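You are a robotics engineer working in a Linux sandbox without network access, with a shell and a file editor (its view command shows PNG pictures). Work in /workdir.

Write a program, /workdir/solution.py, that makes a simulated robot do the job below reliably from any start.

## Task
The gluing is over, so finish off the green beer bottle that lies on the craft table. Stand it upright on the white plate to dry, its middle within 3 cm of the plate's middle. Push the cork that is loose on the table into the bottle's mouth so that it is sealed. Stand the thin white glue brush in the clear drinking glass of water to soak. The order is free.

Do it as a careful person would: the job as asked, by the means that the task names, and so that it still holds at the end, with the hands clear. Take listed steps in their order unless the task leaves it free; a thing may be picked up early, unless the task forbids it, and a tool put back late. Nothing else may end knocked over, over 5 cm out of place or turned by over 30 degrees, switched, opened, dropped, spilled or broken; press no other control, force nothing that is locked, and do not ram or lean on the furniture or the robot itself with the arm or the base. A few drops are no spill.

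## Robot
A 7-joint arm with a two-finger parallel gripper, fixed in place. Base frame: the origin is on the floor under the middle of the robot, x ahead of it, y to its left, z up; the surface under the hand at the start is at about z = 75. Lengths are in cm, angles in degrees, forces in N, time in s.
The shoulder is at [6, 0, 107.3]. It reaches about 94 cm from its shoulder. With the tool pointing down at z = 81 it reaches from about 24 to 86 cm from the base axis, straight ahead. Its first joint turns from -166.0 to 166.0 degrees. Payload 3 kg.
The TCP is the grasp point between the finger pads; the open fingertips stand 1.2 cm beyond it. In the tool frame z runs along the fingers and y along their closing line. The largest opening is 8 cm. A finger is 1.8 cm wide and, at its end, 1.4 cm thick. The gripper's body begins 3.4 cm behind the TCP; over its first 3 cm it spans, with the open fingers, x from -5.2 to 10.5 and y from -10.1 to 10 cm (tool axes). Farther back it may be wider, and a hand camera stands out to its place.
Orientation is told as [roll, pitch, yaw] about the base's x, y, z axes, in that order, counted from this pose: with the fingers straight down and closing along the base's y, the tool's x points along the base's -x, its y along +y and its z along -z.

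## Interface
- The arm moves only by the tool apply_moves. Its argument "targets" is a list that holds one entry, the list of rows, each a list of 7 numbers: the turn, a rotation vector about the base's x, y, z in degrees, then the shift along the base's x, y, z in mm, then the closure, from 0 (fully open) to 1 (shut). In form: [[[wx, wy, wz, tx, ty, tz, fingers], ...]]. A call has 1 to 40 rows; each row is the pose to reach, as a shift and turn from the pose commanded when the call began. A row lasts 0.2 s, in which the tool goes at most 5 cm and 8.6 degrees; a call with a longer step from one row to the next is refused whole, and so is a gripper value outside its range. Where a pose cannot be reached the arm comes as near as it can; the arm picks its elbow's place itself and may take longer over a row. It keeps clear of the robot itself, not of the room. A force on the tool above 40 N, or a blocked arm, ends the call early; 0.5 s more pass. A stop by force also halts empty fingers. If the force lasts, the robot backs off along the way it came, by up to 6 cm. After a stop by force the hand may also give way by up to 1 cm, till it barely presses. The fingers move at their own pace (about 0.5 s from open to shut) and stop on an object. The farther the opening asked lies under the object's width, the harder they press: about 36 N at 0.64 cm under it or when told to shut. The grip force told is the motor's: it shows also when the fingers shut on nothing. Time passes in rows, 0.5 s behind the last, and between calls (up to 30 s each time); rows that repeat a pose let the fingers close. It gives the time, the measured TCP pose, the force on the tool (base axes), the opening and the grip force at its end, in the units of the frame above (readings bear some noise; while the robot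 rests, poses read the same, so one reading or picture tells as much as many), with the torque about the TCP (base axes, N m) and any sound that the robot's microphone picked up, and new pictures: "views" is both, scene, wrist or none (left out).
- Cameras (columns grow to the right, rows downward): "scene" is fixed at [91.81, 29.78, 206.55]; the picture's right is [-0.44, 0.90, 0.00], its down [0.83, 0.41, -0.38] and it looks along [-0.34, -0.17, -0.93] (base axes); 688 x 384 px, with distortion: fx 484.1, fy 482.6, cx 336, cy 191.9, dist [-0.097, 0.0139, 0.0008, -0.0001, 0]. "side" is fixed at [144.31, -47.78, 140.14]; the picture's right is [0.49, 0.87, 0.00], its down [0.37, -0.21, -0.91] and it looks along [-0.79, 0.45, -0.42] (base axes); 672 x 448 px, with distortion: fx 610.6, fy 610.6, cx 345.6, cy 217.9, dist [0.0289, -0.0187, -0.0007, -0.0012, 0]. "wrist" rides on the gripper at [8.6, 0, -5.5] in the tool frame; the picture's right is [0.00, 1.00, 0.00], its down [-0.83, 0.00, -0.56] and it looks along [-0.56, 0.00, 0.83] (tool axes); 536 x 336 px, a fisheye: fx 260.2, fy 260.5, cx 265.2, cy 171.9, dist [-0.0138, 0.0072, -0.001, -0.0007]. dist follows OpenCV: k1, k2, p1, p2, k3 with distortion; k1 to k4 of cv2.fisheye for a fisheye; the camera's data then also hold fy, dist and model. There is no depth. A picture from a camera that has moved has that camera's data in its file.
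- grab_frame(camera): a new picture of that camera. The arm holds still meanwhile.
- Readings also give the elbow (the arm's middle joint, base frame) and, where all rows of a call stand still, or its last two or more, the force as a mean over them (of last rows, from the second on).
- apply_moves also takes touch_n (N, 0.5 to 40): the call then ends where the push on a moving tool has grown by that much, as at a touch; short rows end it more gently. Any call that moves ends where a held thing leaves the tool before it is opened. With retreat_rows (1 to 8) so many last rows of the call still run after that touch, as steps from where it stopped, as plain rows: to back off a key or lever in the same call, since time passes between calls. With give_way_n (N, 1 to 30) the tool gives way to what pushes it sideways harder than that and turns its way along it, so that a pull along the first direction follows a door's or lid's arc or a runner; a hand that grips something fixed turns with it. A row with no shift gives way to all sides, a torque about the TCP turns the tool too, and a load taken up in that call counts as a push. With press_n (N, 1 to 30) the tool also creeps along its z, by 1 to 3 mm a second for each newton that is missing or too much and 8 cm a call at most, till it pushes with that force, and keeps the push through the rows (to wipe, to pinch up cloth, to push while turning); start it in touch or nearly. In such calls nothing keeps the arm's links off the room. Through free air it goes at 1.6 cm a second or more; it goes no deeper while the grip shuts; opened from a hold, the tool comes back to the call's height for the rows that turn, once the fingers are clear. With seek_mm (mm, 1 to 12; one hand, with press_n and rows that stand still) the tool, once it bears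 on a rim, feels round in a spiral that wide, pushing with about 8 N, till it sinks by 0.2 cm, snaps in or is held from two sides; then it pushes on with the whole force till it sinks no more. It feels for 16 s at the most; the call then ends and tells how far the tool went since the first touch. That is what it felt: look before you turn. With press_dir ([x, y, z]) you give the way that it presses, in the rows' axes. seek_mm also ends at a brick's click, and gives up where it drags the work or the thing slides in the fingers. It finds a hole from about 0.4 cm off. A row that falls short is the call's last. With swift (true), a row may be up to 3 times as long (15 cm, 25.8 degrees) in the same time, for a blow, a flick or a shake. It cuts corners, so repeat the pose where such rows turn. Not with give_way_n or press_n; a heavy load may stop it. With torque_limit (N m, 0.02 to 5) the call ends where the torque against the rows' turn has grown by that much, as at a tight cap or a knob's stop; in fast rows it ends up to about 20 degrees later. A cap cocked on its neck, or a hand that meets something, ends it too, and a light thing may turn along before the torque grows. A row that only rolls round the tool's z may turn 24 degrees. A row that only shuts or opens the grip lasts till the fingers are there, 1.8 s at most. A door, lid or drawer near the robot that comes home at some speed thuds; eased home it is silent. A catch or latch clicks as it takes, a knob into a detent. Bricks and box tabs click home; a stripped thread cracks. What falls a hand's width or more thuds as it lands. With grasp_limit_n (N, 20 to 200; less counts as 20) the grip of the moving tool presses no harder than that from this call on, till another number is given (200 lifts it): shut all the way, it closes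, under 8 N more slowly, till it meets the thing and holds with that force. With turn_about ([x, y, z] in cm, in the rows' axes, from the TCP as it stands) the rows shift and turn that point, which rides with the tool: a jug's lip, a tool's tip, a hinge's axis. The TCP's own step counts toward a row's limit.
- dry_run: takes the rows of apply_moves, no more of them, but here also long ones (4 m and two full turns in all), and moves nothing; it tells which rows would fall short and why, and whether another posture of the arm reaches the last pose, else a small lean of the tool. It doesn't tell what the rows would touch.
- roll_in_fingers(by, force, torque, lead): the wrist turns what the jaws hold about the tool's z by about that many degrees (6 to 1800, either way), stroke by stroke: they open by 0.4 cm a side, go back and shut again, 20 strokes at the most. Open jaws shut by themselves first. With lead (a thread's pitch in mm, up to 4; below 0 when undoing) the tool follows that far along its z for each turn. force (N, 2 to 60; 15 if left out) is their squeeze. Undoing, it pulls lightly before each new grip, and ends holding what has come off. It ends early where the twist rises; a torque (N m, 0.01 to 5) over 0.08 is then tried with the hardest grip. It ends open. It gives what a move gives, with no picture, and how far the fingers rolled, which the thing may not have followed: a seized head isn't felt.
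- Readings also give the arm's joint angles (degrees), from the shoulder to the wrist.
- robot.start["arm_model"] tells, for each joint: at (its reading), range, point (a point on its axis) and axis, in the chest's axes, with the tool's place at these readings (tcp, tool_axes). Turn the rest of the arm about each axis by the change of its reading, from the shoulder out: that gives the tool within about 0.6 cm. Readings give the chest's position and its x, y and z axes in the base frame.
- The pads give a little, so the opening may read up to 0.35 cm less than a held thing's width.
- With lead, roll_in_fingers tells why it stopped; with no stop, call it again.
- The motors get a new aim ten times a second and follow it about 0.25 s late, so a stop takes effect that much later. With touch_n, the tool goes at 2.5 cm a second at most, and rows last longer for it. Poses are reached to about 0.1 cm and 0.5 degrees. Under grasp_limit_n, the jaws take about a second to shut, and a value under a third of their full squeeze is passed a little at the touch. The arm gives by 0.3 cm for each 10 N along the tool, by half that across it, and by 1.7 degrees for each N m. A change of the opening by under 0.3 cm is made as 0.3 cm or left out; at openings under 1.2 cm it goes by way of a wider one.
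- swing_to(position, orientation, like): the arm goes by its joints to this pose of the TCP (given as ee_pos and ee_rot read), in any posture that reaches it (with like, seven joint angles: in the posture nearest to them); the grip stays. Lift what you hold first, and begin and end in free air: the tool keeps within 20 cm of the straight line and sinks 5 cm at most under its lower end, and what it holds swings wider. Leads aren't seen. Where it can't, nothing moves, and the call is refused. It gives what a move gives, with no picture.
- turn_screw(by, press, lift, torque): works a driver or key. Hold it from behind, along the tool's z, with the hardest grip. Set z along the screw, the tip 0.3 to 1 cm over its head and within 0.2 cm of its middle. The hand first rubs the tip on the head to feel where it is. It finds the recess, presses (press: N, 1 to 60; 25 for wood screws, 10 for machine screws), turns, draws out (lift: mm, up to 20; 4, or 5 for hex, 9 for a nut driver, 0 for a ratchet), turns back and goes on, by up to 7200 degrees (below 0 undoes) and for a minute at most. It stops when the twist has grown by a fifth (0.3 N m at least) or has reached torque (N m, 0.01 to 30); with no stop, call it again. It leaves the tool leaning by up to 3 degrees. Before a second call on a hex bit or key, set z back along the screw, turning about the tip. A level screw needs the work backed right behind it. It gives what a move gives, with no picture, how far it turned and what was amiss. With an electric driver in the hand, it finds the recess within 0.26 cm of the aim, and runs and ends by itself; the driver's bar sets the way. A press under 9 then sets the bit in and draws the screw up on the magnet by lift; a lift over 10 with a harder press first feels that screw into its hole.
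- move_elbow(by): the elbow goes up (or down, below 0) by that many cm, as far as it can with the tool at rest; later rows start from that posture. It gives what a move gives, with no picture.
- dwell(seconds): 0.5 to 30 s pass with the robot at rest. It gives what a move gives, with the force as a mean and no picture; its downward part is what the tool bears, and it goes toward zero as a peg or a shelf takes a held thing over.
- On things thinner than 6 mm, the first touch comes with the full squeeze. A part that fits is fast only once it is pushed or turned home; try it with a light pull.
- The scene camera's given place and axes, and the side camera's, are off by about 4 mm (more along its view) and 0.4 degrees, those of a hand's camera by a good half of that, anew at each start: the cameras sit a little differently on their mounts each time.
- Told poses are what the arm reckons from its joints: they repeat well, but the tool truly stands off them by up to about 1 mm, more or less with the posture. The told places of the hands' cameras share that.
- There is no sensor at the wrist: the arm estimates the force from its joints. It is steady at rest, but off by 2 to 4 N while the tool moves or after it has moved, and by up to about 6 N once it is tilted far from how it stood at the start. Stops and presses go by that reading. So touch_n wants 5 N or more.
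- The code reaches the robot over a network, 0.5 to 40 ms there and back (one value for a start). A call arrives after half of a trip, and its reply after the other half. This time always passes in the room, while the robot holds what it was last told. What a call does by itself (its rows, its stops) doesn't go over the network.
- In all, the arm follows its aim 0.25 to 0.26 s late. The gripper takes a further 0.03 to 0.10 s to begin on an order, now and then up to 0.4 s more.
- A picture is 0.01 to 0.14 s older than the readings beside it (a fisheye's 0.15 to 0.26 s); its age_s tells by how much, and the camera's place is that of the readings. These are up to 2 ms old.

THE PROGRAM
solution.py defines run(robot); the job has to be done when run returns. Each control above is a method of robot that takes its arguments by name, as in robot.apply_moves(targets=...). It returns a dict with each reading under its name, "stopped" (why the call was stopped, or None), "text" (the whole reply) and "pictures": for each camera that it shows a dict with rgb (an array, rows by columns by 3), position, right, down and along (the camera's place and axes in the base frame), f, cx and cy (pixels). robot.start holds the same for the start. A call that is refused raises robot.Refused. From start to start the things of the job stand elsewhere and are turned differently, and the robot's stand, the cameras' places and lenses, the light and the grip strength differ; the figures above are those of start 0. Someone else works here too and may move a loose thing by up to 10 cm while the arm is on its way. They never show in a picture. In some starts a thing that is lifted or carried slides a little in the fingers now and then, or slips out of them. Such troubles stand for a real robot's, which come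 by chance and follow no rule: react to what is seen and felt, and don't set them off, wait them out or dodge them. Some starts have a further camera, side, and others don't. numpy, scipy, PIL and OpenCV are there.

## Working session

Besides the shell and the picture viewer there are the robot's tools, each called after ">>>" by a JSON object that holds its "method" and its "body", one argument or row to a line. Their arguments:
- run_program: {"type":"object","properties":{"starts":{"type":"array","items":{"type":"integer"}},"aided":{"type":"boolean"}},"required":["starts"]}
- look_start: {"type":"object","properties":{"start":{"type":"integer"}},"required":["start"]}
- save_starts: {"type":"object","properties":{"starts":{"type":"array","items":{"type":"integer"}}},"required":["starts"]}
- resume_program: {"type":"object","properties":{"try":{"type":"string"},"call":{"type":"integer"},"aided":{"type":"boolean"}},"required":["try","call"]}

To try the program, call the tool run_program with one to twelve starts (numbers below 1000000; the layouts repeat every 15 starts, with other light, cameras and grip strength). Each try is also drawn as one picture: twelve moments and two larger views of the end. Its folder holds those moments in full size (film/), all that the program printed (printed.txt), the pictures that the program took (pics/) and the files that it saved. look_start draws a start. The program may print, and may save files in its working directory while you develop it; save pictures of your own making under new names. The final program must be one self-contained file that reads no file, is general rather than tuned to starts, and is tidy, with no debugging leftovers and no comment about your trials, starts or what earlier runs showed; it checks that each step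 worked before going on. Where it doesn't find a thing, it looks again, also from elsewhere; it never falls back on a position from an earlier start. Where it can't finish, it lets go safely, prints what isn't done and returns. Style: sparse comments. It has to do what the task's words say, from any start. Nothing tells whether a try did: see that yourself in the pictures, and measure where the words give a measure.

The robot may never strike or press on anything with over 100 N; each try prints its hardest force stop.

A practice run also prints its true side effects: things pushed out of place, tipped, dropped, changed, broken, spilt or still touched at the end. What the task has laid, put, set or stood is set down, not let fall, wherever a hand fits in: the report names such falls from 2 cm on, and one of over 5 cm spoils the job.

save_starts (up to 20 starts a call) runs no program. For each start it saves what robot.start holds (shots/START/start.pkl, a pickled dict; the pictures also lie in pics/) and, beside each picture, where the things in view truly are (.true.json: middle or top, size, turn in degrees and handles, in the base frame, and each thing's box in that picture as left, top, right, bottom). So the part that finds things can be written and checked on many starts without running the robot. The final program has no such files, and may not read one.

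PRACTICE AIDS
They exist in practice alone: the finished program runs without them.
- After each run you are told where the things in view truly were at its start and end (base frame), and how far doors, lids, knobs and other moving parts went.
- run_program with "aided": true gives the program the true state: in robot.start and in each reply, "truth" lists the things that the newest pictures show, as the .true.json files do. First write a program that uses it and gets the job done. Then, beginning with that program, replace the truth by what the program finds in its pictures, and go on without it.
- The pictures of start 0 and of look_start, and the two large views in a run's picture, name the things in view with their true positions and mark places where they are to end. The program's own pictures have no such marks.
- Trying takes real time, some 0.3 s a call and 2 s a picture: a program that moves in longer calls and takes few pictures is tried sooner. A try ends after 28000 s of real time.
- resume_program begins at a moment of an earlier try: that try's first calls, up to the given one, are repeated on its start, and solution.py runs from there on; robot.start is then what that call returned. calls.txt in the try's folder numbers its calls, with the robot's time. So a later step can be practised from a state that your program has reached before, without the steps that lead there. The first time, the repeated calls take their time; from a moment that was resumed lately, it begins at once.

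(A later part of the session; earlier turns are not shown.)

```bash
cd /workdir; cat src/10_geom.py src/20_kin.py src/30_view.py
```

```text
"""Soak the glue brush, stand the beer bottle on the plate and cork it. Lengths in cm."""
from collections import namedtuple
from contextlib import suppress
from functools import lru_cache, partial
from itertools import product

import cv2
import numpy as np
from scipy import ndimage, optimize
from scipy.sparse import csgraph
from scipy.spatial.transform import Rotation

TABLE = 75.0
UP = np.array([0.0, 0.0, 1.0])
SHOULDER = np.array([6.0, 0.0, 107.3])
MAST = np.array([-17.0, 15.0, TABLE])
REACH = 98.0
FINGERS_DOWN = np.diag([-1.0, 1.0, -1.0])
WIDE_OPEN = 8.0


class Setback(Exception):
    """A step did not work out; the program looks again and retries."""


class Slip(Setback):
    """A held thing has left the fingers."""


# ---------------------------------------------------------------- geometry

class Pose(namedtuple("Pose", "p R")):
    def shifted(self, by):
        return Pose(self.p + by, self.R)

    def raised(self, by):
        return self.shifted(by * UP)

    def backed(self, by):
        return self.shifted(-by * self.R[:, 2])


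def unit(v):
    v = np.asarray(v, float)
    return v / (np.linalg.norm(v, axis=-1, keepdims=True) + 1e-12)


def turn(axis, degrees):
    return Rotation.from_rotvec(unit(axis) * np.radians(degrees)).as_matrix()


def heading(degrees):
    a = np.radians(degrees)
    return np.stack([np.cos(a), np.sin(a), 0 * a], -1)


def azimuth(v):
    return np.degrees(np.arctan2(v[..., 1], v[..., 0]))


def bearing(p):
    return azimuth(p - SHOULDER)


def angle_between(a, b):
    return np.degrees(np.arccos(np.clip(unit(a) @ unit(b), -1, 1)))


def level_gap(a, b):
    return np.linalg.norm((a - b)[..., :2], axis=-1)


def at_height(p, z):
    return np.array([p[0], p[1], z])


def hand(yaw, lean=0.0):
    """Tool axes with the fingers leaning toward yaw; the camera trails behind them."""
    return turn(UP, yaw) @ turn([0, 1, 0], -lean) @ FINGERS_DOWN


def aligned(R, local, wanted):
    """R, turned the least so that this direction of the tool's points the wanted way."""
    return turn(np.cross(R @ local, wanted), angle_between(R @ local, wanted)) @ R


def between(a, b, count):
    """Evenly spaced poses after a, up to b."""
    spin = Rotation.from_matrix(b.R @ a.R.T).as_rotvec()
    return [Pose(a.p + (b.p - a.p) * t, Rotation.from_rotvec(spin * t).as_matrix() @ a.R)
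            for t in np.arange(1, count + 1) / count]


# ---------------------------------------------------------------- the arm's shape

class Kinematics:
    # Balls round the hand (tool x, y, z, radius) and the forearm (along it, sideways, radius).
    HAND = np.array([(0, y, -5.4, 2.1) for y in np.linspace(-8.2, 8.2, 8)]
                    + [(0, y, -8, 3) for y in np.linspace(-7.2, 7.2, 6)]
                    + [(0, 0, z, 4.8) for z in (-13.5, -17, -20.7, -24.7)]
                    + [(-3.5, 0, -5.8, 2.6), (9.2, 0, -6.4, 2.2), (5.5, 0, -8.2, 1.3),
                       (0, -7, -12.5, 2.8), (0, 7, -11.5, 2.2)])
    FOREARM = np.array([(0, 0, 5), (0, 4, 5), (0, 8, 5.3), (-6, 8.5, 4.5), (-11, 8, 4), (-16, 6, 4.3),
                        (-21, 2, 5.5), (-26, 0, 6), (-32, 0, 6), (-38, 0, 6)])

    def __init__(self, start):
        model = start["arm_model"]
        chest, frame = np.array(start["chest position"]), np.array(start["chest axes"])
        self.zero = np.radians(model["at"])
        self.low, self.high = np.radians(model["range"]).T
        self.points = np.array(model["point"]) @ frame + chest
        self.axes = unit(np.array(model["axis"]) @ frame)
        self.tcp = np.array(model["tcp"]) @ frame + chest
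        self.tool = Rotation.from_matrix((np.array(model["tool_axes"]) @ frame).T).as_matrix()
        self.skews = [np.cross(np.eye(3), a) for a in self.axes]

    def forward(self, q):
        """TCP, tool axes, joint points and joint axes for each row of q."""
        q = (np.atleast_2d(q) - self.zero)[..., None, None]
        R, t = np.tile(np.eye(3), (len(q), 1, 1)), np.zeros((len(q), 3))
        points, axes = [], []
        for i, K in enumerate(self.skews):
            points.append(R @ self.points[i] + t)
            axes.append(R @ self.axes[i])
            R = R @ (np.eye(3) + np.sin(q[:, i]) * K + (1 - np.cos(q[:, i])) * (K @ K))
            t = points[-1] - R @ self.points[i]
        return R @ self.tcp + t, R @ self.tool, np.stack(points, 1), np.stack(axes, 1)

    def solve(self, q, p, R, steps):
        """Least joint motion from each row of q to its pose, and which rows got there."""
        for i in range(steps + 1):
            tcp, tool, points, axes = self.forward(q)
            error = np.c_[(p - tcp) / 30, Rotation.from_matrix(R @ tool.transpose(0, 2, 1)).as_rotvec()]
            size = np.linalg.norm(error, axis=1)
            if i == steps or size.max() < 1e-4:
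                return q, size < 3e-3
            J = np.concatenate([np.cross(axes, tcp[:, None] - points) / 30, axes], 2)
            dq = (J @ np.linalg.solve(J.transpose(0, 2, 1) @ J + 1e-3 * np.eye(6), error[..., None]))[..., 0]
            dq /= np.maximum(1, np.abs(dq).max(1, keepdims=True) / 0.4)
            q = np.clip(q + dq, self.low, self.high)

    def balls(self, q, extra):
        """Centres and radii of balls that cover the extra ones (tool frame) and the arm."""
        tcp, tool, points, axes = self.forward(q)
        local = np.r_[extra, self.HAND]
        wrist, elbow = points[:, 5:6], points[:, 3:4]
        centres = [tcp[:, None] + local[:, :3] @ tool.transpose(0, 2, 1),
                   (wrist + (tcp - 20.7 * tool[:, :, 2])[:, None]) / 2,
                   wrist + self.FOREARM[:, :2] @ axes[:, 4:6],
                   elbow + np.array([[-6.0], [0.0], [6.0]]) * axes[:, 3:4]]
        return np.concatenate(centres, 1), np.r_[local[:, 3], 5.3, self.FOREARM[:, 2], 6.5, 6.5, 6.5]

    def strain(self, q):
        """A cost for postures near a joint's end, nearly stretched, folded or leaning back."""
        slack = np.degrees(np.minimum(q - self.low, self.high - q))
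        d = np.degrees(q)
        over = np.c_[16 - slack, 45 - d[:, 3], d[:, 5] - 135, -40 - d[:, 1], (np.abs(d[:, 2]) - 50) / 4]
        return (np.maximum(over, 0) ** 2).sum(1) / 64


def finger_balls(opening):
    return np.array([(0, side * (opening / 2 + out), z, r) for side in (-1, 1)
                     for out, z, r in ((0.7, 0.2, 1.0), (1.6, -2, 1.3))])


# ---------------------------------------------------------------- pictures

def disc(radius):
    return cv2.getStructuringElement(cv2.MORPH_ELLIPSE, (2 * radius + 1, 2 * radius + 1))


def ramp(x, zero, one):
    return np.clip((x - zero) / (one - zero), 0, 1).astype(np.float32)


@lru_cache(maxsize=40)
def recalled(method, view):
    return method(view)


def picture_cue(method):
    """A property that is kept for a while, not for good: cues take much memory."""
    return property(partial(recalled, method))


class View:
    """One picture with its camera, and colour cues measured against the table's wood."""

    def __init__(self, picture):
        self.rgb = np.ascontiguousarray(picture["rgb"], np.uint8)
        self.eye = np.array(picture["position"], float)
        self.axes = Rotation.from_matrix([picture["right"], picture["down"], picture["along"]]).as_matrix()
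        self.focal = np.array([picture["f"], picture.get("fy", picture["f"])])
        self.centre = np.array([picture["cx"], picture["cy"]])
        self.dist = np.r_[picture.get("dist", []), np.zeros(5)][:5]
        self.fisheye = picture.get("model") == "fisheye"
        rows, columns = np.indices(self.rgb.shape[:2])
        off_centre = np.hypot(columns - self.centre[0], rows - self.centre[1]) / self.focal[0]
        self.clear = (off_centre < (1.0 if self.fisheye else 9)).astype(np.float32)

    def project(self, points):
        x, y, z = np.moveaxis((points - self.eye) @ self.axes.T, -1, 0)
        d = self.dist
        if self.fisheye:
            r = np.hypot(x, y) + 1e-9
            t = np.arctan2(r, z).clip(0, 1.5)
            k = t * np.polyval([d[3], d[2], d[1], d[0], 1], t * t) / r
            return np.stack([x * k, y * k], -1) * self.focal + self.centre
        x, y = x / np.maximum(z, 1e-3), y / np.maximum(z, 1e-3)
        r2 = np.minimum(x * x + y * y, 2)
        k = np.polyval([d[4], d[1], d[0], 1], r2) + (2 * d[2] * y + 2 * d[3] * x).clip(-0.1, 0.1)
        return np.stack([x * k + d[3] * r2, y * k + d[2] * r2], -1) * self.focal + self.centre

    def ray(self, pixel):
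        def direction(xy):
            return unit(np.r_[xy, 1] @ self.axes)
        return direction(optimize.least_squares(lambda xy: self.project(self.eye + direction(xy)) - pixel,
                                                (pixel - self.centre) / self.focal).x)

    def read(self, cue, pixels):
        image = getattr(self, cue)
        at = [pixels[..., 1], pixels[..., 0]]
        if image.ndim == 3:
            return np.stack([ndimage.map_coordinates(plane, at, order=1) for plane in image], -1)
        return ndimage.map_coordinates(image, at, order=1)

    def hide(self, centres, radii):
        """Mark what lies behind these balls as unseen."""
        for centre, radius in zip(centres, radii):
            sight = unit(centre - self.eye)
            if sight @ self.axes[2] > 0.2:
                u = unit(np.cross(sight, self.axes[1]))
                ring = centre + radius * heading(np.arange(0, 360, 20.0))[:, :2] @ [u, np.cross(sight, u)]
                cv2.fillPoly(self.clear, [self.project(ring).clip(-5000, 5000).astype(np.int32)], 0)

    @picture_cue
    def colour(self):
        """Log brightness, redness and yellowness; all are zero on the bare table."""
        rgb = cv2.GaussianBlur(self.rgb.astype(np.float32), (0, 0), 0.6) + 8
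        r, g, b = np.moveaxis(rgb, -1, 0)
        woody = (g > 100) & (r > 1.15 * g) & (r < 1.6 * g) & (b > 0.45 * g) & (b < 0.68 * g)
        wood = np.median(rgb[woody], 0) if woody.mean() > 0.03 else np.float32([240, 178, 103])
        r, g, b = np.moveaxis(np.log(rgb / wood), -1, 0)
        return np.stack([g, r - g, g - b])

    def patches(self, low, high, radius):
        colour = cv2.GaussianBlur(np.dstack(self.colour), (0, 0), 0.8)
        mask = ((colour > low) & (colour < high)).all(2)
        return cv2.morphologyEx(mask.astype(np.float32), cv2.MORPH_OPEN, disc(radius))

    @picture_cue
    def wood(self):
        return self.patches([-0.7, -0.24, -0.14], [1, 0.16, 0.14], 4)

    @picture_cue
    def floor(self):
        return self.patches([-1.9, 0.03, -0.42], [-0.6, 0.45, 0.08], 7)

    @picture_cue
    def green(self):
        _, red, yellow = self.colour
        green = ramp(red - 0.4 * np.minimum(yellow, 0), -0.08, -0.4) * ramp(yellow, -0.65, -0.5)
        return cv2.morphologyEx(green, cv2.MORPH_CLOSE, disc(3))

    @picture_cue
    def pale(self):
        return ramp(self.colour[2], 0, -0.55) * ramp(self.colour[1], -0.6, -0.45)

    @picture_cue
    def white(self):
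        return self.pale * ramp(self.colour[0], -0.55, -0.1)

    @picture_cue
    def brown(self):
        light, red, yellow = self.colour
        return (ramp(light, 0.3, 0.15) * ramp(light, -1.7, -1.3)
                * ramp(np.abs(red - 0.14), 0.32, 0.22) * ramp(np.abs(yellow - 0.08), 0.45, 0.33))

    @picture_cue
    def speck(self):
        """Brown that is pinker, or darker and redder, than the few centimetres round it."""
        window = 2 * int(np.clip(2 * self.focal[0] / (self.eye[2] - TABLE), 12, 70)) + 1
        rgb = cv2.GaussianBlur(self.rgb.astype(np.float32), (0, 0), 0.8) + 8
        r, g, b = np.moveaxis(np.log(rgb / (cv2.medianBlur(self.rgb, window) + np.float32(8))), -1, 0)
        lit = ramp(r + b - 2 * g, 0.015, 0.06) * ramp(g, 0.08, 0.02) * ramp(b - g, 0.25, 0.15)
        shaded = ramp(g, -0.05, -0.4) * ramp(r - g, 0.02, 0.14)
        return np.maximum(lit * cv2.erode(self.brown, disc(2)), shaded * self.brown)

    @picture_cue
    def dark(self):
        return ramp(self.colour[0], 0.2, -1.2)

    @picture_cue
    def ruddy(self):
        _, red, yellow = self.colour
        return ramp(red - 0.4 * yellow, -0.05, 0.25)

    @picture_cue
    def pale_line(self):
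        return np.minimum(cv2.morphologyEx(self.pale, cv2.MORPH_TOPHAT, disc(8)), 0.5)

    @picture_cue
    def dark_line(self):
        return ramp(cv2.morphologyEx(self.colour[0], cv2.MORPH_BLACKHAT, disc(3)), 0, 0.7)


def votes(views, cue, points):
    """In how many pictures the cue holds at these points."""
    total = 0.0
    for view in views:
        pixels = view.project(points)
        total = total + view.read("clear", pixels) * view.read(cue, pixels)
    return total


# Middles of the open finger pads as the hand's camera sees them, tool frame.
PADS = np.array([[0.0, -4.45, 0.27], [0.0, 4.45, 0.27]])


def locate_hand_camera(views, pose):
    """The camera's place in the tool frame, from where the pads show; None if they do not."""
    view = views[-1]
    bright = np.percentile([v.rgb.max(2) for v in views], 75, axis=0)
    _, _, stats, middles = cv2.connectedComponentsWithStats((bright < 0.52 * np.median(bright)).astype(np.uint8))
    lhs, rhs = np.zeros((3, 3)), np.zeros(3)
    for pad in PADS:
        miss = np.linalg.norm(middles - view.project(pose.p + pose.R @ pad), axis=1)
        miss[(stats[:, 4] < 1100) | (stats[:, 4] > 2200)] = np.inf
        if miss.min() > 30:
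            return None
        ray = view.ray(middles[miss.argmin()]) @ pose.R
        across = np.eye(3) - np.outer(ray, ray)
        lhs, rhs = lhs + across, rhs + across @ pad
    return np.linalg.solve(lhs, rhs)
```

```bash
cd /workdir; cat src/40_find.py src/50_room.py
```

```text
# ---------------------------------------------------------------- finding things

class Thing(namedtuple("Thing", "foot axis score", defaults=(1.0,))):
    """A round thing: the middle of its foot, and the way from there to its head."""

    def at(self, t):
        return self.foot + t * self.axis

    def seen_from(self, pose):
        return Thing((self.foot - pose.p) @ pose.R, self.axis @ pose.R, self.score)

    def carried_to(self, pose):
        return Thing(pose.p + pose.R @ self.foot, pose.R @ self.axis, self.score)

    @property
    def upright(self):
        return self.axis[2] > 0.95


class Outline:
    """The visible edge of a round thing, and the cue that is higher inside each piece of it.

    Sides are (cue, points, t0, r0, t1, r1); rims are (cue, points, t, r, dr/dt, facing).
    Gaps are like sides, at places where no such edge may show.
    """
    CONTRAST = {"green": 0.6, "pale": 0.4, "white": 0.4, "dark": 0.4, "ruddy": 0.3, "dark_line": 0.5, "colour": 0.3}

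    def __init__(self, sides=(), rims=(), gaps=()):
        rows, cues = [], []
        for cue, n, t0, r0, t1, r1 in (*gaps, *sides):
            rows += [(t0 + k * (t1 - t0), r0 + k * (r1 - r0), (r1 - r0) / (t1 - t0), side, 0, 0)
                     for k in (np.arange(n) + 0.5) / n for side in (-1, 1)]
            cues += [cue] * 2 * n
        for cue, n, t, r, slope, facing in rims:
            rows += [(t, r, slope, 0, facing, 2 * np.pi * (k + 0.5) / n) for k in range(n)]
            cues += [cue] * n
        self.t, self.r, self.slope, self.side, self.facing, self.phase = np.array(rows).T
        self.cues = {cue: np.array(cues) == cue for cue in cues}
        self.in_gap = np.arange(len(rows)) < sum(2 * gap[1] for gap in gaps)

    def trace(self, eye, feet, axes):
        """Edge points, their outward normals and whether they show, for many placings at once."""
        axes, to_eye = axes[:, None], (eye - feet)[:, None]
        height = (to_eye * axes).sum(-1)
        across = to_eye - height[..., None] * axes
        distance, u = np.linalg.norm(across, axis=-1), unit(across)
        v = np.cross(axes, u)
        graze = (self.r + self.slope * (height - self.t)) / (distance + 1e-6)
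        on_side = self.side != 0
        phase = np.where(on_side, self.side * np.arccos(graze.clip(-1, 1)), self.phase)[..., None]
        radial = np.cos(phase) * u + np.sin(phase) * v
        points = feet[:, None] + self.t[:, None] * axes + self.r[:, None] * radial
        wall, cap, sight = radial - self.slope[:, None] * axes, self.facing[:, None] * axes, eye - points
        wall_seen, cap_seen = (wall * sight).sum(-1, keepdims=True), (cap * sight).sum(-1, keepdims=True)
        rim = (wall * cap_seen - cap * wall_seen) * np.sign(cap_seen - wall_seen)
        crease = self.cues.get("colour", False) & (self.facing > 0) & (wall_seen[..., 0] > 0)
        shown = np.where(on_side, np.abs(graze) < 0.9, ((wall_seen * cap_seen)[..., 0] < 0) | crease)
        return points, unit(np.where(on_side[:, None], wall, rim)), shown

    def match(self, views, feet, axes, slack):
        """How well each placing agrees with the pictures, up to 1."""
        total, count = 0.0, 0.15 * len(self.t)
        for view in views:
            points, normals, shown = self.trace(view.eye, feet, axes)
            pixel = np.linalg.norm(points - view.eye, axis=-1, keepdims=True) / view.focal[0]
            reach = np.hypot(slack, 1.3 * pixel)
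            inner = view.project(points - np.minimum(reach, self.r[:, None]) * normals)
            outer = view.project(points + reach * normals)
            weight = shown * view.read("clear", inner) * view.read("clear", outer)
            count = count + weight @ ~self.in_gap
            for cue, part in self.cues.items():
                inside, outside = view.read(cue, inner[:, part]), view.read(cue, outer[:, part])
                if cue == "colour":
                    step = np.linalg.norm((inside - outside) * [1, 2.5, 1.5], axis=-1)
                    step = step * view.read("brown", inner[:, part])
                elif cue == "dark_line":
                    step = view.read(cue, view.project(points[:, part])) - (inside + outside) / 4
                else:
                    step = inside - outside
                step = np.where(self.in_gap[part], -np.maximum(step, 0), step)
                total = total + (weight[:, part] * np.tanh(step / self.CONTRAST[cue])).sum(1)
        return total / count

    def fit(self, views, thing, shifts, turns=(), span=1.0, fine=0.03, pull=0.0, pivot=None):
        """Slide and turn a thing, along and about the given axes, till its edge fits the pictures."""
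        rng = np.random.default_rng(0)
        pivot = self.t.mean() if pivot is None else pivot
        shifts, turns = np.reshape(shifts, (-1, 3)), np.reshape(turns, (-1, 3)) / max(*np.abs(self.t - pivot), 1)

        def placings(x):
            axes = Rotation.from_rotvec(x[:, len(shifts):] @ turns).apply(thing.axis)
            return thing.at(pivot) + x[:, :len(shifts)] @ shifts - pivot * axes, axes

        best, spread = np.zeros(len(shifts) + len(turns)), span
        while spread > fine:
            steps = rng.normal(size=(12 * len(best), len(best))) * spread
            x = best + np.r_[steps, -steps, 0 * steps[:1]]
            score = self.match(views, *placings(x), spread * 0.7) - pull * (x * x).sum(1)
            best, spread = x[np.argsort(score)[-4:]].mean(0), spread * 0.72
        feet, axes = placings(best[None])
        return Thing(feet[0], axes[0], float(self.match(views, feet, axes, 0.08 * self.r.mean())[0]))


BOTTLE_LENGTH, BOTTLE_RADIUS, CORKED_LENGTH = 27.8, 3.75, 29.1
BRUSH_LENGTH, BRUSH_RADIUS = 18.3, 0.4
CORK_LENGTH, CORK_RADIUS = 3.2, 0.92
GLASS_HEIGHT, GLASS_RADIUS, GLASS_FLOOR = 10.0, 3.4, 0.9
PLATE_HEIGHT, PLATE_RADIUS, PLATE_FLOOR, PLATE_WELL = 2.2, 11.65, 0.35, 7.5

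SHOULDERS = [("green", 3, 16.5, 3.2, 19.5, 2.0), ("green", 2, 19.5, 2.0, 22.2, 1.65),
             ("green", 3, 22.5, 1.9, 25.4, 1.5), ("green", 2, 26, 0.85, BOTTLE_LENGTH, 0.9)]
BOTTLE = Outline([("green", 9, 1, 3.2, 16, 3.25), *SHOULDERS],
                 [("green", 14, 0.8, 3.1, 0, -1), ("green", 8, BOTTLE_LENGTH, 0.92, 0, 1)])
BOTTLE_TOP = Outline([("green", 3, 12, 3.25, 16, 3.25), *SHOULDERS], [("green", 8, BOTTLE_LENGTH, 0.92, 0, 1)])
HELD_BOTTLE = Outline([("green", 12, 15.5, 3.47, 17.5, 2.89), ("green", 6, 17.5, 2.87, 18.5, 2.37),
                       ("green", 6, 18.5, 2.37, 19.5, 2.06), ("green", 12, 19.5, 2.05, 22, 1.59)])
NECK = Outline([("green", 6, 22.5, 1.9, 25.4, 1.5), ("green", 5, 26.3, 0.85, BOTTLE_LENGTH, 0.9)],
               [("green", 24, BOTTLE_LENGTH, 0.95, 0, 1)])
CORKED_NECK = Outline([("green", 6, 22.5, 1.9, 25.4, 1.5), ("colour", 6, 27.9, 0.96, 29, 1.06)],
                      [("colour", 24, CORKED_LENGTH, 1.04, 0.1, 1)])
BRUSH = Outline([("dark", 5, 0.5, 0.3, 4.6, 0.3), ("white", 5, 4.9, 0.33, 10, 0.4),
                 ("white", 8, 10, 0.4, BRUSH_LENGTH, 0.18)],
                gaps=[("white", 2, 2.8, 0.3, 4.6, 0.3), ("white", 3, 18.5, 0.2, 21.5, 0.2), ("dark", 2, -2.2, 0.3, -0.2, 0.3)])
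CORK_HUE = Outline([("ruddy", 6, 0, 0.75, CORK_LENGTH, 1.07)],
                   [("ruddy", 12, 0, 0.73, 0.1, -1), ("ruddy", 16, CORK_LENGTH, 1.05, 0.1, 1)])
CORK = Outline([("colour", 12, 0.1, 0.76, 3.1, 1.06)],
               [("colour", 20, 0, 0.72, 0.1, -1), ("colour", 24, CORK_LENGTH, 1.04, 0.1, 1)])
GLASS = Outline(rims=[("dark_line", 48, GLASS_HEIGHT, GLASS_RADIUS, 50, 1)])
PLATE = Outline(rims=[("pale", 48, PLATE_HEIGHT, PLATE_RADIUS, 50, 1)])
LEVEL = np.eye(3)[:2]


class Search:
    """Looks for the things of the job in some pictures, within a box on the table."""
    CELL = 0.33
    LEAST = {"plate": 0.68, "glass": 0.38, "bottle": 0.25, "brush": 0.3, "cork": 0.35}

    def __init__(self, views, low, high):
        self.views = views
        x, y = (np.arange(low[i], high[i], self.CELL) for i in (0, 1))
        self.grid = np.stack(np.meshgrid(x, y, [TABLE], indexing="ij"), -1)[:, :, 0]

    @classmethod
    def around(cls, views, p, radius):
        return cls(views, p - radius, p + radius)

    def plan(self, cue, height):
        """The cue, averaged over the pictures, on a level plane above the table."""
        total, count = 0.0, 0.0
        for view in self.views:
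            pixels = view.project(self.grid + height * UP)
            weight = view.read("clear", pixels) * (1.0 if view.fisheye else 0.5)
            total, count = total + weight * view.read(cue, pixels), count + weight
        usual = np.median(total[count > 0.1] / count[count > 0.1]) if (count > 0.1).any() else 0
        return ((total + 0.3 * usual) / (count + 0.3)).astype(np.float32)

    def ground(self, cue):
        """How much of the cue lies round each place."""
        return cv2.GaussianBlur(self.plan(cue, 0), (0, 0), 2.5 / self.CELL)

    def peaks(self, response, count, apart):
        response[level_gap(self.grid, SHOULDER) > REACH] = -1
        for _ in range(count):
            cell = np.unravel_index(response.argmax(), response.shape)
            yield cell
            response[level_gap(self.grid, self.grid[cell]) < apart] = -1

    def spots(self, plan, pattern, size, count, weight, yaws=(0.0,)):
        """Best places and yaws for pattern(along, across), which gives inside and outside masks."""
        k = np.arange(-int(size / self.CELL), int(size / self.CELL) + 1) * self.CELL
        offsets = np.stack(np.meshgrid(k, k, indexing="ij"), -1)
        responses = []
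        for yaw in yaws:
            inside, outside = pattern(offsets @ heading(yaw)[:2], offsets @ heading(yaw + 90)[:2])
            responses.append(cv2.filter2D(plan, -1, inside / inside.sum() - outside / outside.sum()))
        response, which = np.max(responses, 0) * weight, np.argmax(responses, 0)
        return [(self.grid[cell], yaws[which[cell]]) for cell in self.peaks(response, count, 0.7 * size)]

    def round_spots(self, plan, inner, outer, border, count, weight=1.0):
        def ring(a, b):
            r = np.hypot(a, b)
            return (r >= inner) & (r < outer), (r > outer + 0.3) & (r < outer + border)
        return [p for p, _ in self.spots(plan, ring, outer + border, count, weight)]

    def long_spots(self, plan, length, width, count, weight=1.0):
        def bar(a, b):
            within = np.abs(a) < length / 2
            return within & (np.abs(b) < width / 2), within & (np.abs(np.abs(b) - width / 2 - 1) < 0.5)
        for p, yaw in self.spots(plan, bar, np.hypot(length, width + 3) / 2, count, weight, np.arange(0, 180, 4.0)):
            yield p, heading(yaw)
            yield p, -heading(yaw)

    def facing(self, p):
        """The nearest pictures that show this place."""
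        near = p + np.r_[[0 * UP], 5 * LEVEL, -5 * LEVEL]
        views = [v for v in self.views if v.read("clear", v.project(near)).sum() > 1.5] or self.views
        return sorted(views, key=lambda v: np.linalg.norm(v.eye - p) / v.focal[0])[:5]

    def plate(self, guesses):
        spots = self.round_spots(self.plan("pale", PLATE_HEIGHT), 7, PLATE_RADIUS, 2, 2)
        for guess in guesses + [Thing(p, UP) for p in spots]:
            yield PLATE.fit(self.views, guess, LEVEL)

    def glass(self, guesses):
        spots = self.round_spots(self.plan("dark_line", GLASS_HEIGHT), GLASS_RADIUS - 0.25, GLASS_RADIUS + 0.25,
                                 1, 6, ramp(self.ground("wood"), 0.2, 0.5))
        for guess in guesses + [Thing(p, UP) for p in spots]:
            views = self.facing(guess.at(GLASS_HEIGHT))
            glass = GLASS.fit(views, guess, LEVEL, span=0.3)
            # The rim is thinner than the cameras' errors, so each picture is scored by itself.
            yield glass._replace(score=np.mean([GLASS.fit([view], glass, LEVEL, span=0.2).score for view in views]))

    def bottle(self, guesses):
        lying = [Thing(p + BOTTLE_RADIUS * UP - 9.5 * axis, axis)
                 for p, axis in self.long_spots(self.plan("green", BOTTLE_RADIUS), 18, 6, 2)]
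        standing = [Thing(p + PLATE_FLOOR * UP, UP) for p in self.round_spots(self.plan("green", 18), 0, 3, 2, 2)]
        for guess in guesses + lying + standing:
            if guess.upright:
                yield BOTTLE_TOP.fit(self.facing(guess.at(18)), guess, LEVEL, span=1.5)
            else:
                yield BOTTLE.fit(self.facing(guess.at(10)), guess, LEVEL, UP, span=1.5)

    def brush(self, guesses):
        spots = self.long_spots(self.plan("pale_line", BRUSH_RADIUS), 15, 0.7, 3)
        for guess in guesses + [Thing(p + BRUSH_RADIUS * UP - 9.5 * axis, axis) for p, axis in spots]:
            yield BRUSH.fit(self.facing(guess.at(9)), guess, [4 * guess.axis, np.cross(guess.axis, UP)], UP, span=0.35)

    def cork_spots(self, count, least):
        """Brown specks that lie by themselves on the table or the plate."""
        specks = cv2.GaussianBlur(self.plan("speck", 1.3), (0, 0), 1.5)
        beside = cv2.dilate(specks, disc(12) - np.pad(disc(8), 4), borderType=cv2.BORDER_REPLICATE)
        alone = (1.2 * specks - beside) * ramp(np.maximum(self.ground("wood"), self.ground("white")), 0.3, 0.7)
        alone *= ramp(votes(self.views, "clear", self.grid), 0.8, min(len(self.views), 3))
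        return [self.grid[cell] for cell in self.peaks(alone, count, 4) if alone[cell] > least]

    def cork(self, guesses):
        for p in self.cork_spots(2, 0.36):
            guesses = guesses + [Thing(p, UP), Thing(p + CORK_LENGTH * UP, -UP)]
            guesses += [Thing(p + CORK_RADIUS * UP - CORK_LENGTH / 2 * axis, axis)
                        for axis in unit(heading(np.arange(0, 360, 60.0)) + 0.1 * UP)]
        for guess in guesses:
            rough = CORK_HUE.fit(self.views, guess, LEVEL, UP, span=0.5, fine=0.12)
            yield CORK.fit(self.views, rough, LEVEL, UP, span=0.25, fine=0.02)

    def find(self, name, last=None, least=None):
        """The placings that fit well enough, best first; those like the last one are favoured."""
        def merit(thing):
            if last is None:
                return thing.score
            return thing.score - min(level_gap(thing.foot, last.foot) / 100, 0.1) + 0.06 * (thing.axis @ last.axis)
        things = getattr(self, name)([last] if last else [])
        return sorted((t for t in things if t.score > (least or self.LEAST[name])), key=merit, reverse=True)


def brush_in_glass(views, glass):
    """The best fit of a brush that leans across the glass."""
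    way = heading(np.arange(0, 360, 8.0))
    feet, axes = glass.at(GLASS_FLOOR) - 2.4 * way, unit(UP + 0.56 * way)
    best = BRUSH.match(views, feet, axes, 0.4).argmax()
    return BRUSH.fit(views, Thing(feet[best], axes[best]), LEVEL, LEVEL, span=0.3, pull=0.02)


# ---------------------------------------------------------------- what is in the way

# Each thing as a row of discs: place along its axis, radius, and height above that place.
DISCS = {"plate": [(0, PLATE_RADIUS, PLATE_HEIGHT)],
         "glass": [(0, GLASS_RADIUS + 0.3, GLASS_HEIGHT)],
         "bottle": [(t, 3.8, 3.8) for t in (3, 5, 8, 11, 14, 17)] + [(21, 2.4, 2.4), (24, 2.2, 2), (27, 1.3, 1)],
         "brush": [(t, 0.8, 0.5) for t in np.linspace(0.5, BRUSH_LENGTH - 0.5, 13)],
         "cork": [(1, 1.1, 1), (2.2, 1.1, 1)]}


def table_cells(views):
    """A 1 cm grid round the table, where bare wood shows on it, and where the table's top is."""
    span = np.arange(-105.0, 106.0)
    grid = np.stack(np.meshgrid(span, span, [TABLE], indexing="ij"), -1)[:, :, 0]
    bare = votes(views, "wood", grid) > 0.4 * votes(views, "clear", grid) + 0.1
    labels, count = ndimage.label(ndimage.binary_opening(bare))
    if not count:
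        raise Setback("the table is not in sight")
    largest = labels == np.bincount(labels[labels > 0]).argmax()
    yaw = cv2.minAreaRect(np.argwhere(largest).astype(np.float32))[2]
    top = np.ones(bare.shape, bool)
    for way in (heading(yaw), heading(yaw + 90)):
        strip = (grid @ way + 200).astype(int)
        filled = ndimage.uniform_filter1d(1.0 * np.bincount(strip[largest], minlength=400), 3)
        inside = np.flatnonzero(filled > 0.25 * filled.max())
        top &= (strip >= inside[0]) & (strip <= inside[-1])
    box = ndimage.find_objects(cv2.dilate(top.astype(np.uint8), disc(12)))[0]
    return grid[box], bare[box], top[box]


class Room:
    """Heights of the clutter, carved down to where the pictures show table or floor behind it."""
    TALLEST = 30

    def __init__(self, views, things):
        self.grid, bare, self.top = table_cells(views)
        self.clutter = 1.0 * (self.top & ~bare)
        solid = ndimage.binary_erosion(self.top, iterations=2) & ~bare
        for height in range(1, self.TALLEST + 1):
            self.clutter[solid] = height
            points = self.grid[solid] + height * UP
            solid[solid] = votes(views, "wood", points) + (height > 3) * votes(views, "floor", points) < 0.9
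        self.clutter[self.heights(things, 1.0) > 0] = 0
        self.to_clutter = self.distances(self.clutter)
        self.furnish(things)

    def heights(self, things, margin):
        heights = np.zeros(self.top.shape)
        for name, thing in things.items():
            for t, radius, rise in DISCS[name]:
                under = level_gap(self.grid, thing.at(t)) < radius + margin
                heights = np.maximum(heights, under * (thing.at(t)[2] + rise - TABLE))
        return heights

    @staticmethod
    def distances(heights):
        return ndimage.distance_transform_edt(np.arange(48) + 0.5 > heights[..., None]) - 0.5

    def furnish(self, things):
        """Count these things as obstacles too, in place of the ones before."""
        heights = self.heights(things, 0.0)
        self.to_things = self.distances(heights) if heights.max() > 0.5 else self.to_clutter + 99
        self.elbow_room = ndimage.distance_transform_edt(self.top & (heights + self.clutter < 1.5))

    def gaps(self, centres, radii):
        """Free space round these balls. The carving overstates the clutter, so overlap with it counts less."""
        at = np.moveaxis(centres - self.grid[0, 0] - 0.5 * UP, -1, 0)
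        things, clutter = (ndimage.map_coordinates(field, at, order=1, mode="nearest") - radii
                           for field in (self.to_things, self.to_clutter))
        clutter = np.minimum(clutter, level_gap(centres, MAST) - 6 - radii)
        return np.minimum(things, np.maximum(clutter, clutter / 8))
```

```bash
cd /workdir; cat src/60_arm.py; cat dev/debug.py dev/fault.py dev/f1.py
```

```text
# ---------------------------------------------------------------- moving

# A way to do something: what speaks against it, and the poses it goes through in straight lines.
Way = namedtuple("Way", "cost poses")


class Arm:
    MARGIN = 4.0

    def __init__(self, robot):
        self.robot, self.model = robot, Kinematics(robot.start)
        self.room = None
        self.variety, self.rng = 0.0, np.random.default_rng(0)
        self.closure = 0.0
        self.load, self.load_width = np.zeros((0, 4)), 0.0
        self.take(robot.start)
        view = View(robot.start["pictures"]["wrist"])
        self.eye, self.gaze = (view.eye - self.pose.p) @ self.pose.R, view.axes[2] @ self.pose.R
        self.fixed_cameras = [name for name in robot.start["pictures"] if name != "wrist"]

    def take(self, reply):
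        R = Rotation.from_euler("xyz", reply["ee_rot"], degrees=True).as_matrix() @ FINGERS_DOWN
        self.pose, self.q = Pose(np.array(reply["ee_pos"], float), R), np.radians(reply["joint angles"])
        self.opening = reply["opening"]
        if self.opening < 0.5 * self.load_width:
            self.unload()
            raise Slip("it slipped out of the fingers")
        return reply

    def unload(self):
        self.load, self.load_width = np.zeros((0, 4)), 0.0

    def tips(self):
        return np.r_[finger_balls(self.opening), self.load]

    def look(self, camera="wrist", at_load=False):
        view = View(self.robot.grab_frame(camera=camera)["pictures"][camera])
        tips = finger_balls(self.opening) if at_load else self.tips()
        if camera == "wrist":
            view.eye = self.pose.p + self.pose.R @ self.eye
            view.hide(self.pose.p + tips[:, :3] @ self.pose.R.T, tips[:, 3] + (-0.1 if at_load else 0.3))
            view.clear[int(0.88 * len(view.clear)):] = 0
        else:
            centres, radii = self.model.balls(self.q, tips)
            view.hide(centres[0], radii + 1.0)
        return view

    def viewpoint(self, p, R, distance):
        return Pose(p - R @ (self.eye + distance * self.gaze), R)

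    def rows(self, poses, **limits):
        rows = [[*Rotation.from_matrix(pose.R @ self.pose.R.T).as_rotvec(degrees=True),
                 *(10 * (pose.p - self.pose.p)), self.closure] for pose in poses]
        return self.take(self.robot.apply_moves(targets=[np.array(rows).tolist()], **limits))

    def line(self, pose, step, **limits):
        degrees = np.degrees(Rotation.from_matrix(pose.R @ self.pose.R.T).magnitude())
        count = np.ceil(max(np.linalg.norm(pose.p - self.pose.p) / step, degrees / 5, 1))
        return self.rows(between(self.pose, pose, int(min(count, 40))), **limits)

    def move(self, pose, step=2.0):
        if self.line(pose, step)["stopped"]:
            raise Setback("the arm met something")

    def feel(self, pose, step=0.4, force=7.0):
        """Move till something is touched; tells how much of the way is left."""
        self.line(pose, step, touch_n=force)
        return np.linalg.norm(pose.p - self.pose.p)

    def set_fingers(self, opening):
        self.unload()
        self.closure = 1 - opening / WIDE_OPEN
        if abs(opening - self.opening) > 0.1:
            self.rows([self.pose] * 4)

    def grip(self):
        """Meet the thing gently, then hold it with the full squeeze."""
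        self.closure = 1.0
        for limit in (20, 200):
            self.rows([self.pose] * 3, grasp_limit_n=limit)

    def swing(self, goal):
        start = self.q
        count = int(np.ceil(np.degrees(np.abs(goal - start)[:6].max()) / 50 + 1e-6))
        for q in np.linspace(start, goal, count + 1)[1:]:
            tcp, tool, _, _ = self.model.forward(q)
            angles = Rotation.from_matrix(tool[0] @ FINGERS_DOWN).as_euler("xyz", degrees=True)
            reply = self.robot.swing_to(position=tcp[0].tolist(), orientation=angles.tolist(),
                                        like=np.degrees(q).tolist())
            if self.take(reply)["stopped"] or np.linalg.norm(self.pose.p - tcp[0]) > 1.5:
                raise Setback("the arm did not get through")

    def gaps(self, q, at_work):
        """Free space round each ball of the arm; at work the fingers may come near things."""
        tips = self.tips()
        centres, radii = self.model.balls(q, tips)
        gaps, table = self.room.gaps(centres, radii), 3 * (centres[..., 2] - TABLE - radii)
        n = len(tips)
        column = np.maximum(level_gap(centres[:, :n], SHOULDER) - 14, centres[:, :n, 2] - SHOULDER[2] - 15)
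        gaps[:, :n] = np.minimum(gaps[:, :n], column - radii[:n])
        if at_work:
            gaps[:, :n], table[:, :n] = np.maximum(3 * gaps[:, :n] + 1.5, 0), np.inf
        return np.minimum(gaps, table)

    def crowding(self, gaps):
        return (np.maximum(1 - gaps / self.MARGIN, 0) ** 2 + np.maximum(1 - gaps, 0) ** 2).sum(-1)

    def plan(self, ways):
        """The poses of the best of these ways, and the posture in which to begin it."""
        ways = list(ways)
        if not ways:
            raise Setback("there is no place for it")
        tracks = [way.poses[:1] + [pose for a, b in zip(way.poses, way.poses[1:]) for pose in between(a, b, 3)]
                  for way in ways]
        p, R = (np.array([[pose[i] for pose in track] for track in tracks]) for i in (0, 1))
        shapes = np.radians([[-0.5 * out, 20, out, 105, twist, 70, roll]
                             for out, twist, roll in product((-45, 0, 45), (-80, 0, 80), (-110, 0, 110))])
        q = np.concatenate([np.r_[[self.q], shapes + np.radians(bearing(first)) * np.eye(7)[0]] for first in p[:, 0]])
        which = np.repeat(np.arange(len(ways)), len(shapes) + 1)
        first, strain, gaps = None, np.zeros(len(q)), np.full((len(q), 1), np.inf)
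        for i in range(p.shape[1]):
            q, ok = self.model.solve(q, p[which, i], R[which, i], 8 if i else 40)
            if not ok.any():
                raise Setback("it is out of reach")
            first, q, which = (first if i else q)[ok], q[ok], which[ok]
            strain, gaps = np.maximum(strain[ok], self.model.strain(q)), np.minimum(gaps[ok], self.gaps(q, i > 0))
        cost = np.array([way.cost + self.variety * self.rng.random() for way in ways])[which]
        cost += strain + self.crowding(gaps) + 0.15 * np.linalg.norm(first - self.q, axis=1)
        cost[gaps.min(1) < -1] = np.inf
        best = cost.argmin()
        if cost[best] > 80:
            raise Setback("there is no room for the hand")
        return ways[which[best]].poses, first[best]

    def route(self, goal):
        """Postures to swing through on the way to the goal, well clear of everything."""
        ends = np.linspace(self.q, goal, 3)
        tcp, tool, _, _ = self.model.forward(ends)
        nodes = [ends[[0, 2]]] + [ends - np.radians(back) * np.eye(7)[1] for back in (12, 25, 40)]
        for up, inward in ((5, 0), (12, 0), (22, 0), (32, 0), (8, 12), (20, 18), (32, 18)):
            q, ok = self.model.solve(ends, tcp + up * UP - inward * heading(bearing(tcp)), tool, 30)
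            nodes.append(q[ok])
        nodes = np.concatenate(nodes)
        strain = np.r_[0, 0, self.model.strain(nodes[2:])]
        a, b = np.triu_indices(len(nodes), 1)
        postures = np.array_split(np.linspace(nodes[a], nodes[b], 30, axis=1).reshape(-1, 7), 10)
        gaps = np.concatenate([self.gaps(q, False) for q in postures], dtype=np.float32).reshape(len(a), 30, -1)
        least = gaps.min((1, 2))
        length = np.linalg.norm((nodes[a] - nodes[b]) * [1, 1, 1, 1, 0.5, 0.5, 0.3], axis=1)
        cost = 0.15 + length * (1 + 25 * self.crowding(gaps).mean(1)) + 20 * np.maximum(1.5 - least, 0)
        passable = (least > min(self.gaps(nodes[:2], False).min() - 0.5, -1)) & (np.maximum(strain[a], strain[b]) < 4)
        graph = np.zeros((len(nodes), len(nodes)))
        graph[a, b] = passable * (cost + strain[a] + strain[b])
        _, toward = csgraph.dijkstra(graph, directed=False, indices=1, return_predecessors=True)
        if toward[0] < 0:
            raise Setback("there is no free way there")
        path = [toward[0]]
        while path[-1] != 1:
            path.append(toward[path[-1]])
        return nodes[path]

    def travel(self, goal):
        for q in self.route(goal):
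            self.swing(q)




# ======== debugging wrapper
import pickle, time, traceback, inspect as _insp
_LOG = []; _SHOTS = []; _T = {}
_N = {"plate": "plate", "glass": "rinsing glass", "bottle": "beer bottle", "brush": "glue brush", "cork": "bottle cork", "distant_cork": "bottle cork"}
_MID = {"plate": 0, "glass": 5, "bottle": 13.9, "brush": 9.15, "cork": 1.6, "distant_cork": 1.6}
np.set_printoptions(precision=2, suppress=True, linewidth=200)
def _log(*a): _LOG.append(' '.join(str(x) for x in a))
def _where(): return '/'.join(f.function for f in _insp.stack(0)[::-1] if 'self' in f.frame.f_locals and isinstance(f.frame.f_locals['self'], Job))
_S = dict(pose=None, held=None, inhand=None)
def _truth(d):
    if 'ee_pos' in d:
        _S['pose'] = Pose(np.array(d['ee_pos']), Rotation.from_euler("xyz", d["ee_rot"], degrees=True).as_matrix() @ FINGERS_DOWN)
        o = d['opening']
        _S['held'] = None if d['grip_force'] < 10 or o < .15 else 'glue brush' if o < 1.2 else 'bottle cork' if o < 4 else 'beer bottle'
        if not _S['held']: _S['inhand'] = None
    for t in d.get('truth') or []:
        if 'centre' not in t and 'top' in t: t = dict(t, centre=t['top'])
        if 'centre' not in t or 'paint' in t['name']: continue
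        old = _T.get(t['name'])
        if t['name'] == _S['held']:
            c = (t['centre'] - _S['pose'].p) @ _S['pose'].R
            if _S['inhand'] is None or np.linalg.norm(c - _S['inhand']) > .25:
                _log('   INHAND', t['name'], _S['inhand'], '->', c, 'tilt', t.get('tilt')); _S['inhand'] = c
        elif old and (np.linalg.norm((np.array(old['centre']) - t['centre'])[:2 if t['name'] == 'plate' else 3]) > 0.35):
            _log('   TRUTH', t['name'], old['centre'], '->', t['centre'], 'yaw', old.get('yaw'), t.get('yaw'), 'tilt', t.get('tilt'))
        _T[t['name']] = t
def _fill(r):
    d = dict(r.start); d.setdefault('arm_model', {'at': [4.73, -21.79, 0.76, 140.98, 0.29, 60.83, 5.26], 'range': [[-164.0, 164.0], [-99.0, 99.0], [-164.0, 164.0], [6.0, 174.0], [-164.0, 164.0], [-33.0, 179.0], [-209.0, 119.0]], 'point': [[6.0, 0.0, 0.0], [6.0, 0.0, 0.0], [-5.69, -0.97, 29.34], [1.93, -0.23, 32.4], [39.32, 3.27, 20.88], [39.32, 3.27, 20.88], [48.07, 4.08, 10.17]], 'axis': [[0.0, 0.0, 1.0], [-0.0824, 0.9966, 0.0], [-0.37, -0.0306, 0.9285], [-0.0947, 0.9955, -0.0049], [0.8693, 0.0803, -0.4877], [-0.0923, 0.9957, -0.0006], [-0.0004, -0.0006, -1.0]], 'slides': [False, False, False, False, False, False, False], 'tcp': [48.07, 4.07, 0.17], 'tool_axes': [[-1.0, -0.0006, 0.0004], [-0.0006, 1.0, -0.0006], [-0.0004, -0.0006, -1.0]]})
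    if 'wrist' not in (d.get('pictures') or {}) or 'scene' not in d['pictures']:
        d['pictures'] = {c: r.grab_frame(camera=c)['pictures'][c] for c in ('scene', 'wrist')}
    return d
class _Spy:
    def __init__(s, r): s.r = r; s.start = _fill(r); s.Refused = r.Refused; s.n = 0; s.time = 0; _truth(r.start)
    def __getattr__(s, name):
        def f(**k):
            s.n += 1
            try: d = getattr(s.r, name)(**k)
            except s.r.Refused as e: _log(s.n, name, 'REFUSED', e); raise
            if name != 'grab_frame':
                s.time = d['time']
                x = ''
                if name == 'swing_to': x = 'q %s dq %.0f' % (np.round(d['joint angles']).astype(int), np.abs(np.array(k['like']) - d['joint angles']).max())
                _log(s.n, name[:5], 't', d['time'], d['ee_pos'], np.round(d['ee_rot']).astype(int), 'F', d['ft_force'], 'M', np.array(d['wrist_torque']) @ _S['pose'].R, 'op', d['opening'], 'g', d['grip_force'], x, (d['stopped'] or '')[:60], *[l for l in d['text'].split('\n') if 'heard' in l])
            else: _log(s.n, 'look', k['camera'], _where())
            _truth(d); return d
        return f
_look = Arm.look
def _look2(self, *a, **k):
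    v = _look(self, *a, **k)
    w = {k: getattr(v, k) for k in ('eye', 'axes', 'focal', 'centre', 'dist', 'fisheye')}
    w['rgb'] = cv2.imencode('.png', v.rgb)[1]; w['clear'] = cv2.imencode('.png', v.clear.astype(np.uint8))[1]
    _S['arm'] = self
    _SHOTS.append(dict(view=w, n=self.robot.n, where=_where(), p=self.pose.p, R=self.pose.R, q=self.q, opening=self.opening, truth=dict(_T)))
    return v
Arm.look = _look2
_find = Search.find
def _find2(self, name, *a, **k):
    t0 = time.process_time(); r = _find(self, name, *a, **k)
    e = (r[0].at(_MID[name]) - _T[_N[name]]['centre']) if r and _N[name] in _T else None
    _log('   find', name, 'scores', [round(t.score, 2) for t in r[:3]], 'at', r and r[0].at(_MID[name]), r and r[0].axis, 'err', e, 'cpu %.1f' % (time.process_time() - t0))
    return r
Search.find = _find2
_fit = Outline.fit
def _fit2(self, views, thing, *a, **k):
    r = _fit(self, views, thing, *a, **k)
    if not isinstance(_insp.currentframe().f_back.f_locals.get('self'), Search):
        name = [n for n, o in globals().items() if o is self][0]; key = {'NECK': 'bottle', 'CORK_HUE': 'cork', 'CORKED_NECK': 'bottle', 'HELD_BOTTLE': 'bottle', 'BOTTLE_TOP': 'bottle'}.get(name, name.lower())
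        e = (r.at(_MID[key]) - _T[_N[key]]['centre']) if key in _N and _N[key] in _T else None
        _log('   fit', name, 'score %.2f' % r.score, 'moved', r.foot - thing.foot, 'turned %.1f' % angle_between(r.axis, thing.axis), 'tilt %.1f' % angle_between(r.axis, UP), _T.get(_N.get(key), {}).get('tilt'), 'err', e)
    return r
Outline.fit = _fit2
_plan = Arm.plan
def _plan2(self, ways, *a, **k):
    t0 = time.process_time(); ways = list(ways); poses, q = _plan(self, ways, *a, **k); g = []; qq = q[None]
    for i, P in enumerate(poses):
        qq, ok = self.model.solve(qq, P.p, P.R, 30); x = self.gaps(qq, i > 0)[0]; g.append('%.1f#%d/%.1f' % (x.min(), x.argmin() - len(self.tips()), self.model.strain(qq)[0]))
    _log('   plan', _where(), 'way', [(i, round(w.cost, 2)) for i, w in enumerate(ways) if w.poses is poses], 'gap/strain', *g, 'cpu %.1f' % (time.process_time() - t0))
    return poses, q
Arm.plan = _plan2
_run = run
def run(robot):
    spy = _Spy(robot); t0 = time.process_time()
    import builtins
    globals()['print'] = lambda *a: (builtins.print(spy.n, *a), _log('PRINT', *a))
    try: _run(spy)
    except Exception: print('CRASH', ' | '.join(l.strip() for l in traceback.format_exc().split('\n') if '^^' not in l)[-400:])
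    C = {k: np.array(_T[n]['centre']) if n in _T else np.zeros(3) for k, n in _N.items()}
    _log('END bottle', C['bottle'] - C['plate'], 'cork', C['cork'] - C['bottle'], 'brush', C['brush'] - C['glass'])
    import resource
    print('cpu %.0f' % (time.process_time() - t0), 'MB', resource.getrusage(resource.RUSAGE_SELF).ru_maxrss // 1024)
    open('log.txt', 'w').write('\n'.join(_LOG) + '\n')
    for s in _SHOTS:
        if s['view']['fisheye']: s['view']['eye'] = s['p'] + s['R'] @ _S['arm'].eye
    pickle.dump(_SHOTS, open('shots.pkl', 'wb'))

# ======== practice faults
import zlib
_F = dict(kind=None)
def _choose(start):
    eye = np.array(start['pictures']['scene']['position'])
    rng = np.random.default_rng(zlib.crc32(eye.tobytes())); _F['rng'] = rng
    _F['faults'] = dict(FAULTS(rng)); _log('FAULTS', _F['faults'])
    import builtins; builtins.print(_F['faults'])
_swing = Arm.swing
def _swing2(self, goal):
    name = None if not self.load_width else 'brush' if self.load_width < 1.2 else 'cork' if self.load_width < 4 else 'bottle'
    k = _F['faults'].get('drop_%s' % name)
    if k is not None:
        d = np.degrees(np.abs(goal - self.q).max())
        if k < d:
            del _F['faults']['drop_' + name]
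            _swing(self, self.q + (goal - self.q) * k / d)
            self.robot.apply_moves(targets=[[[0, 0, 0, 0, 0, 0, 0]] * 4])
            self.take(self.robot.apply_moves(targets=[[[0, 0, 0, 0, 0, 0, 1]] * 4]))
        else: _F['faults']['drop_' + name] = k - d
    _swing(self, goal)
Arm.swing = _swing2
def _off():
    return _F['rng'].uniform(4, 10) * heading(_F['rng'].uniform(0, 360))
_pick = Job.pick
def _pick2(self, name):
    for n in (name, dict(brush='glass', bottle='plate').get(name)):
        if _F['faults'].pop('move_%s' % n, None):
            t = self.things[n]; d = _off(); t.foot[:] += d; _log('   MOVED belief', n, d)
    return _pick(self, name)
Job.pick = _pick2
_run2 = run
def run(robot):
    _choose(robot.start); _run2(robot)
def FAULTS(rng):
    yield 'drop_bottle', int(rng.uniform(5, 90))
    yield 'drop_brush', int(rng.uniform(3, 50))
    yield 'drop_cork', int(rng.uniform(3, 40))
```

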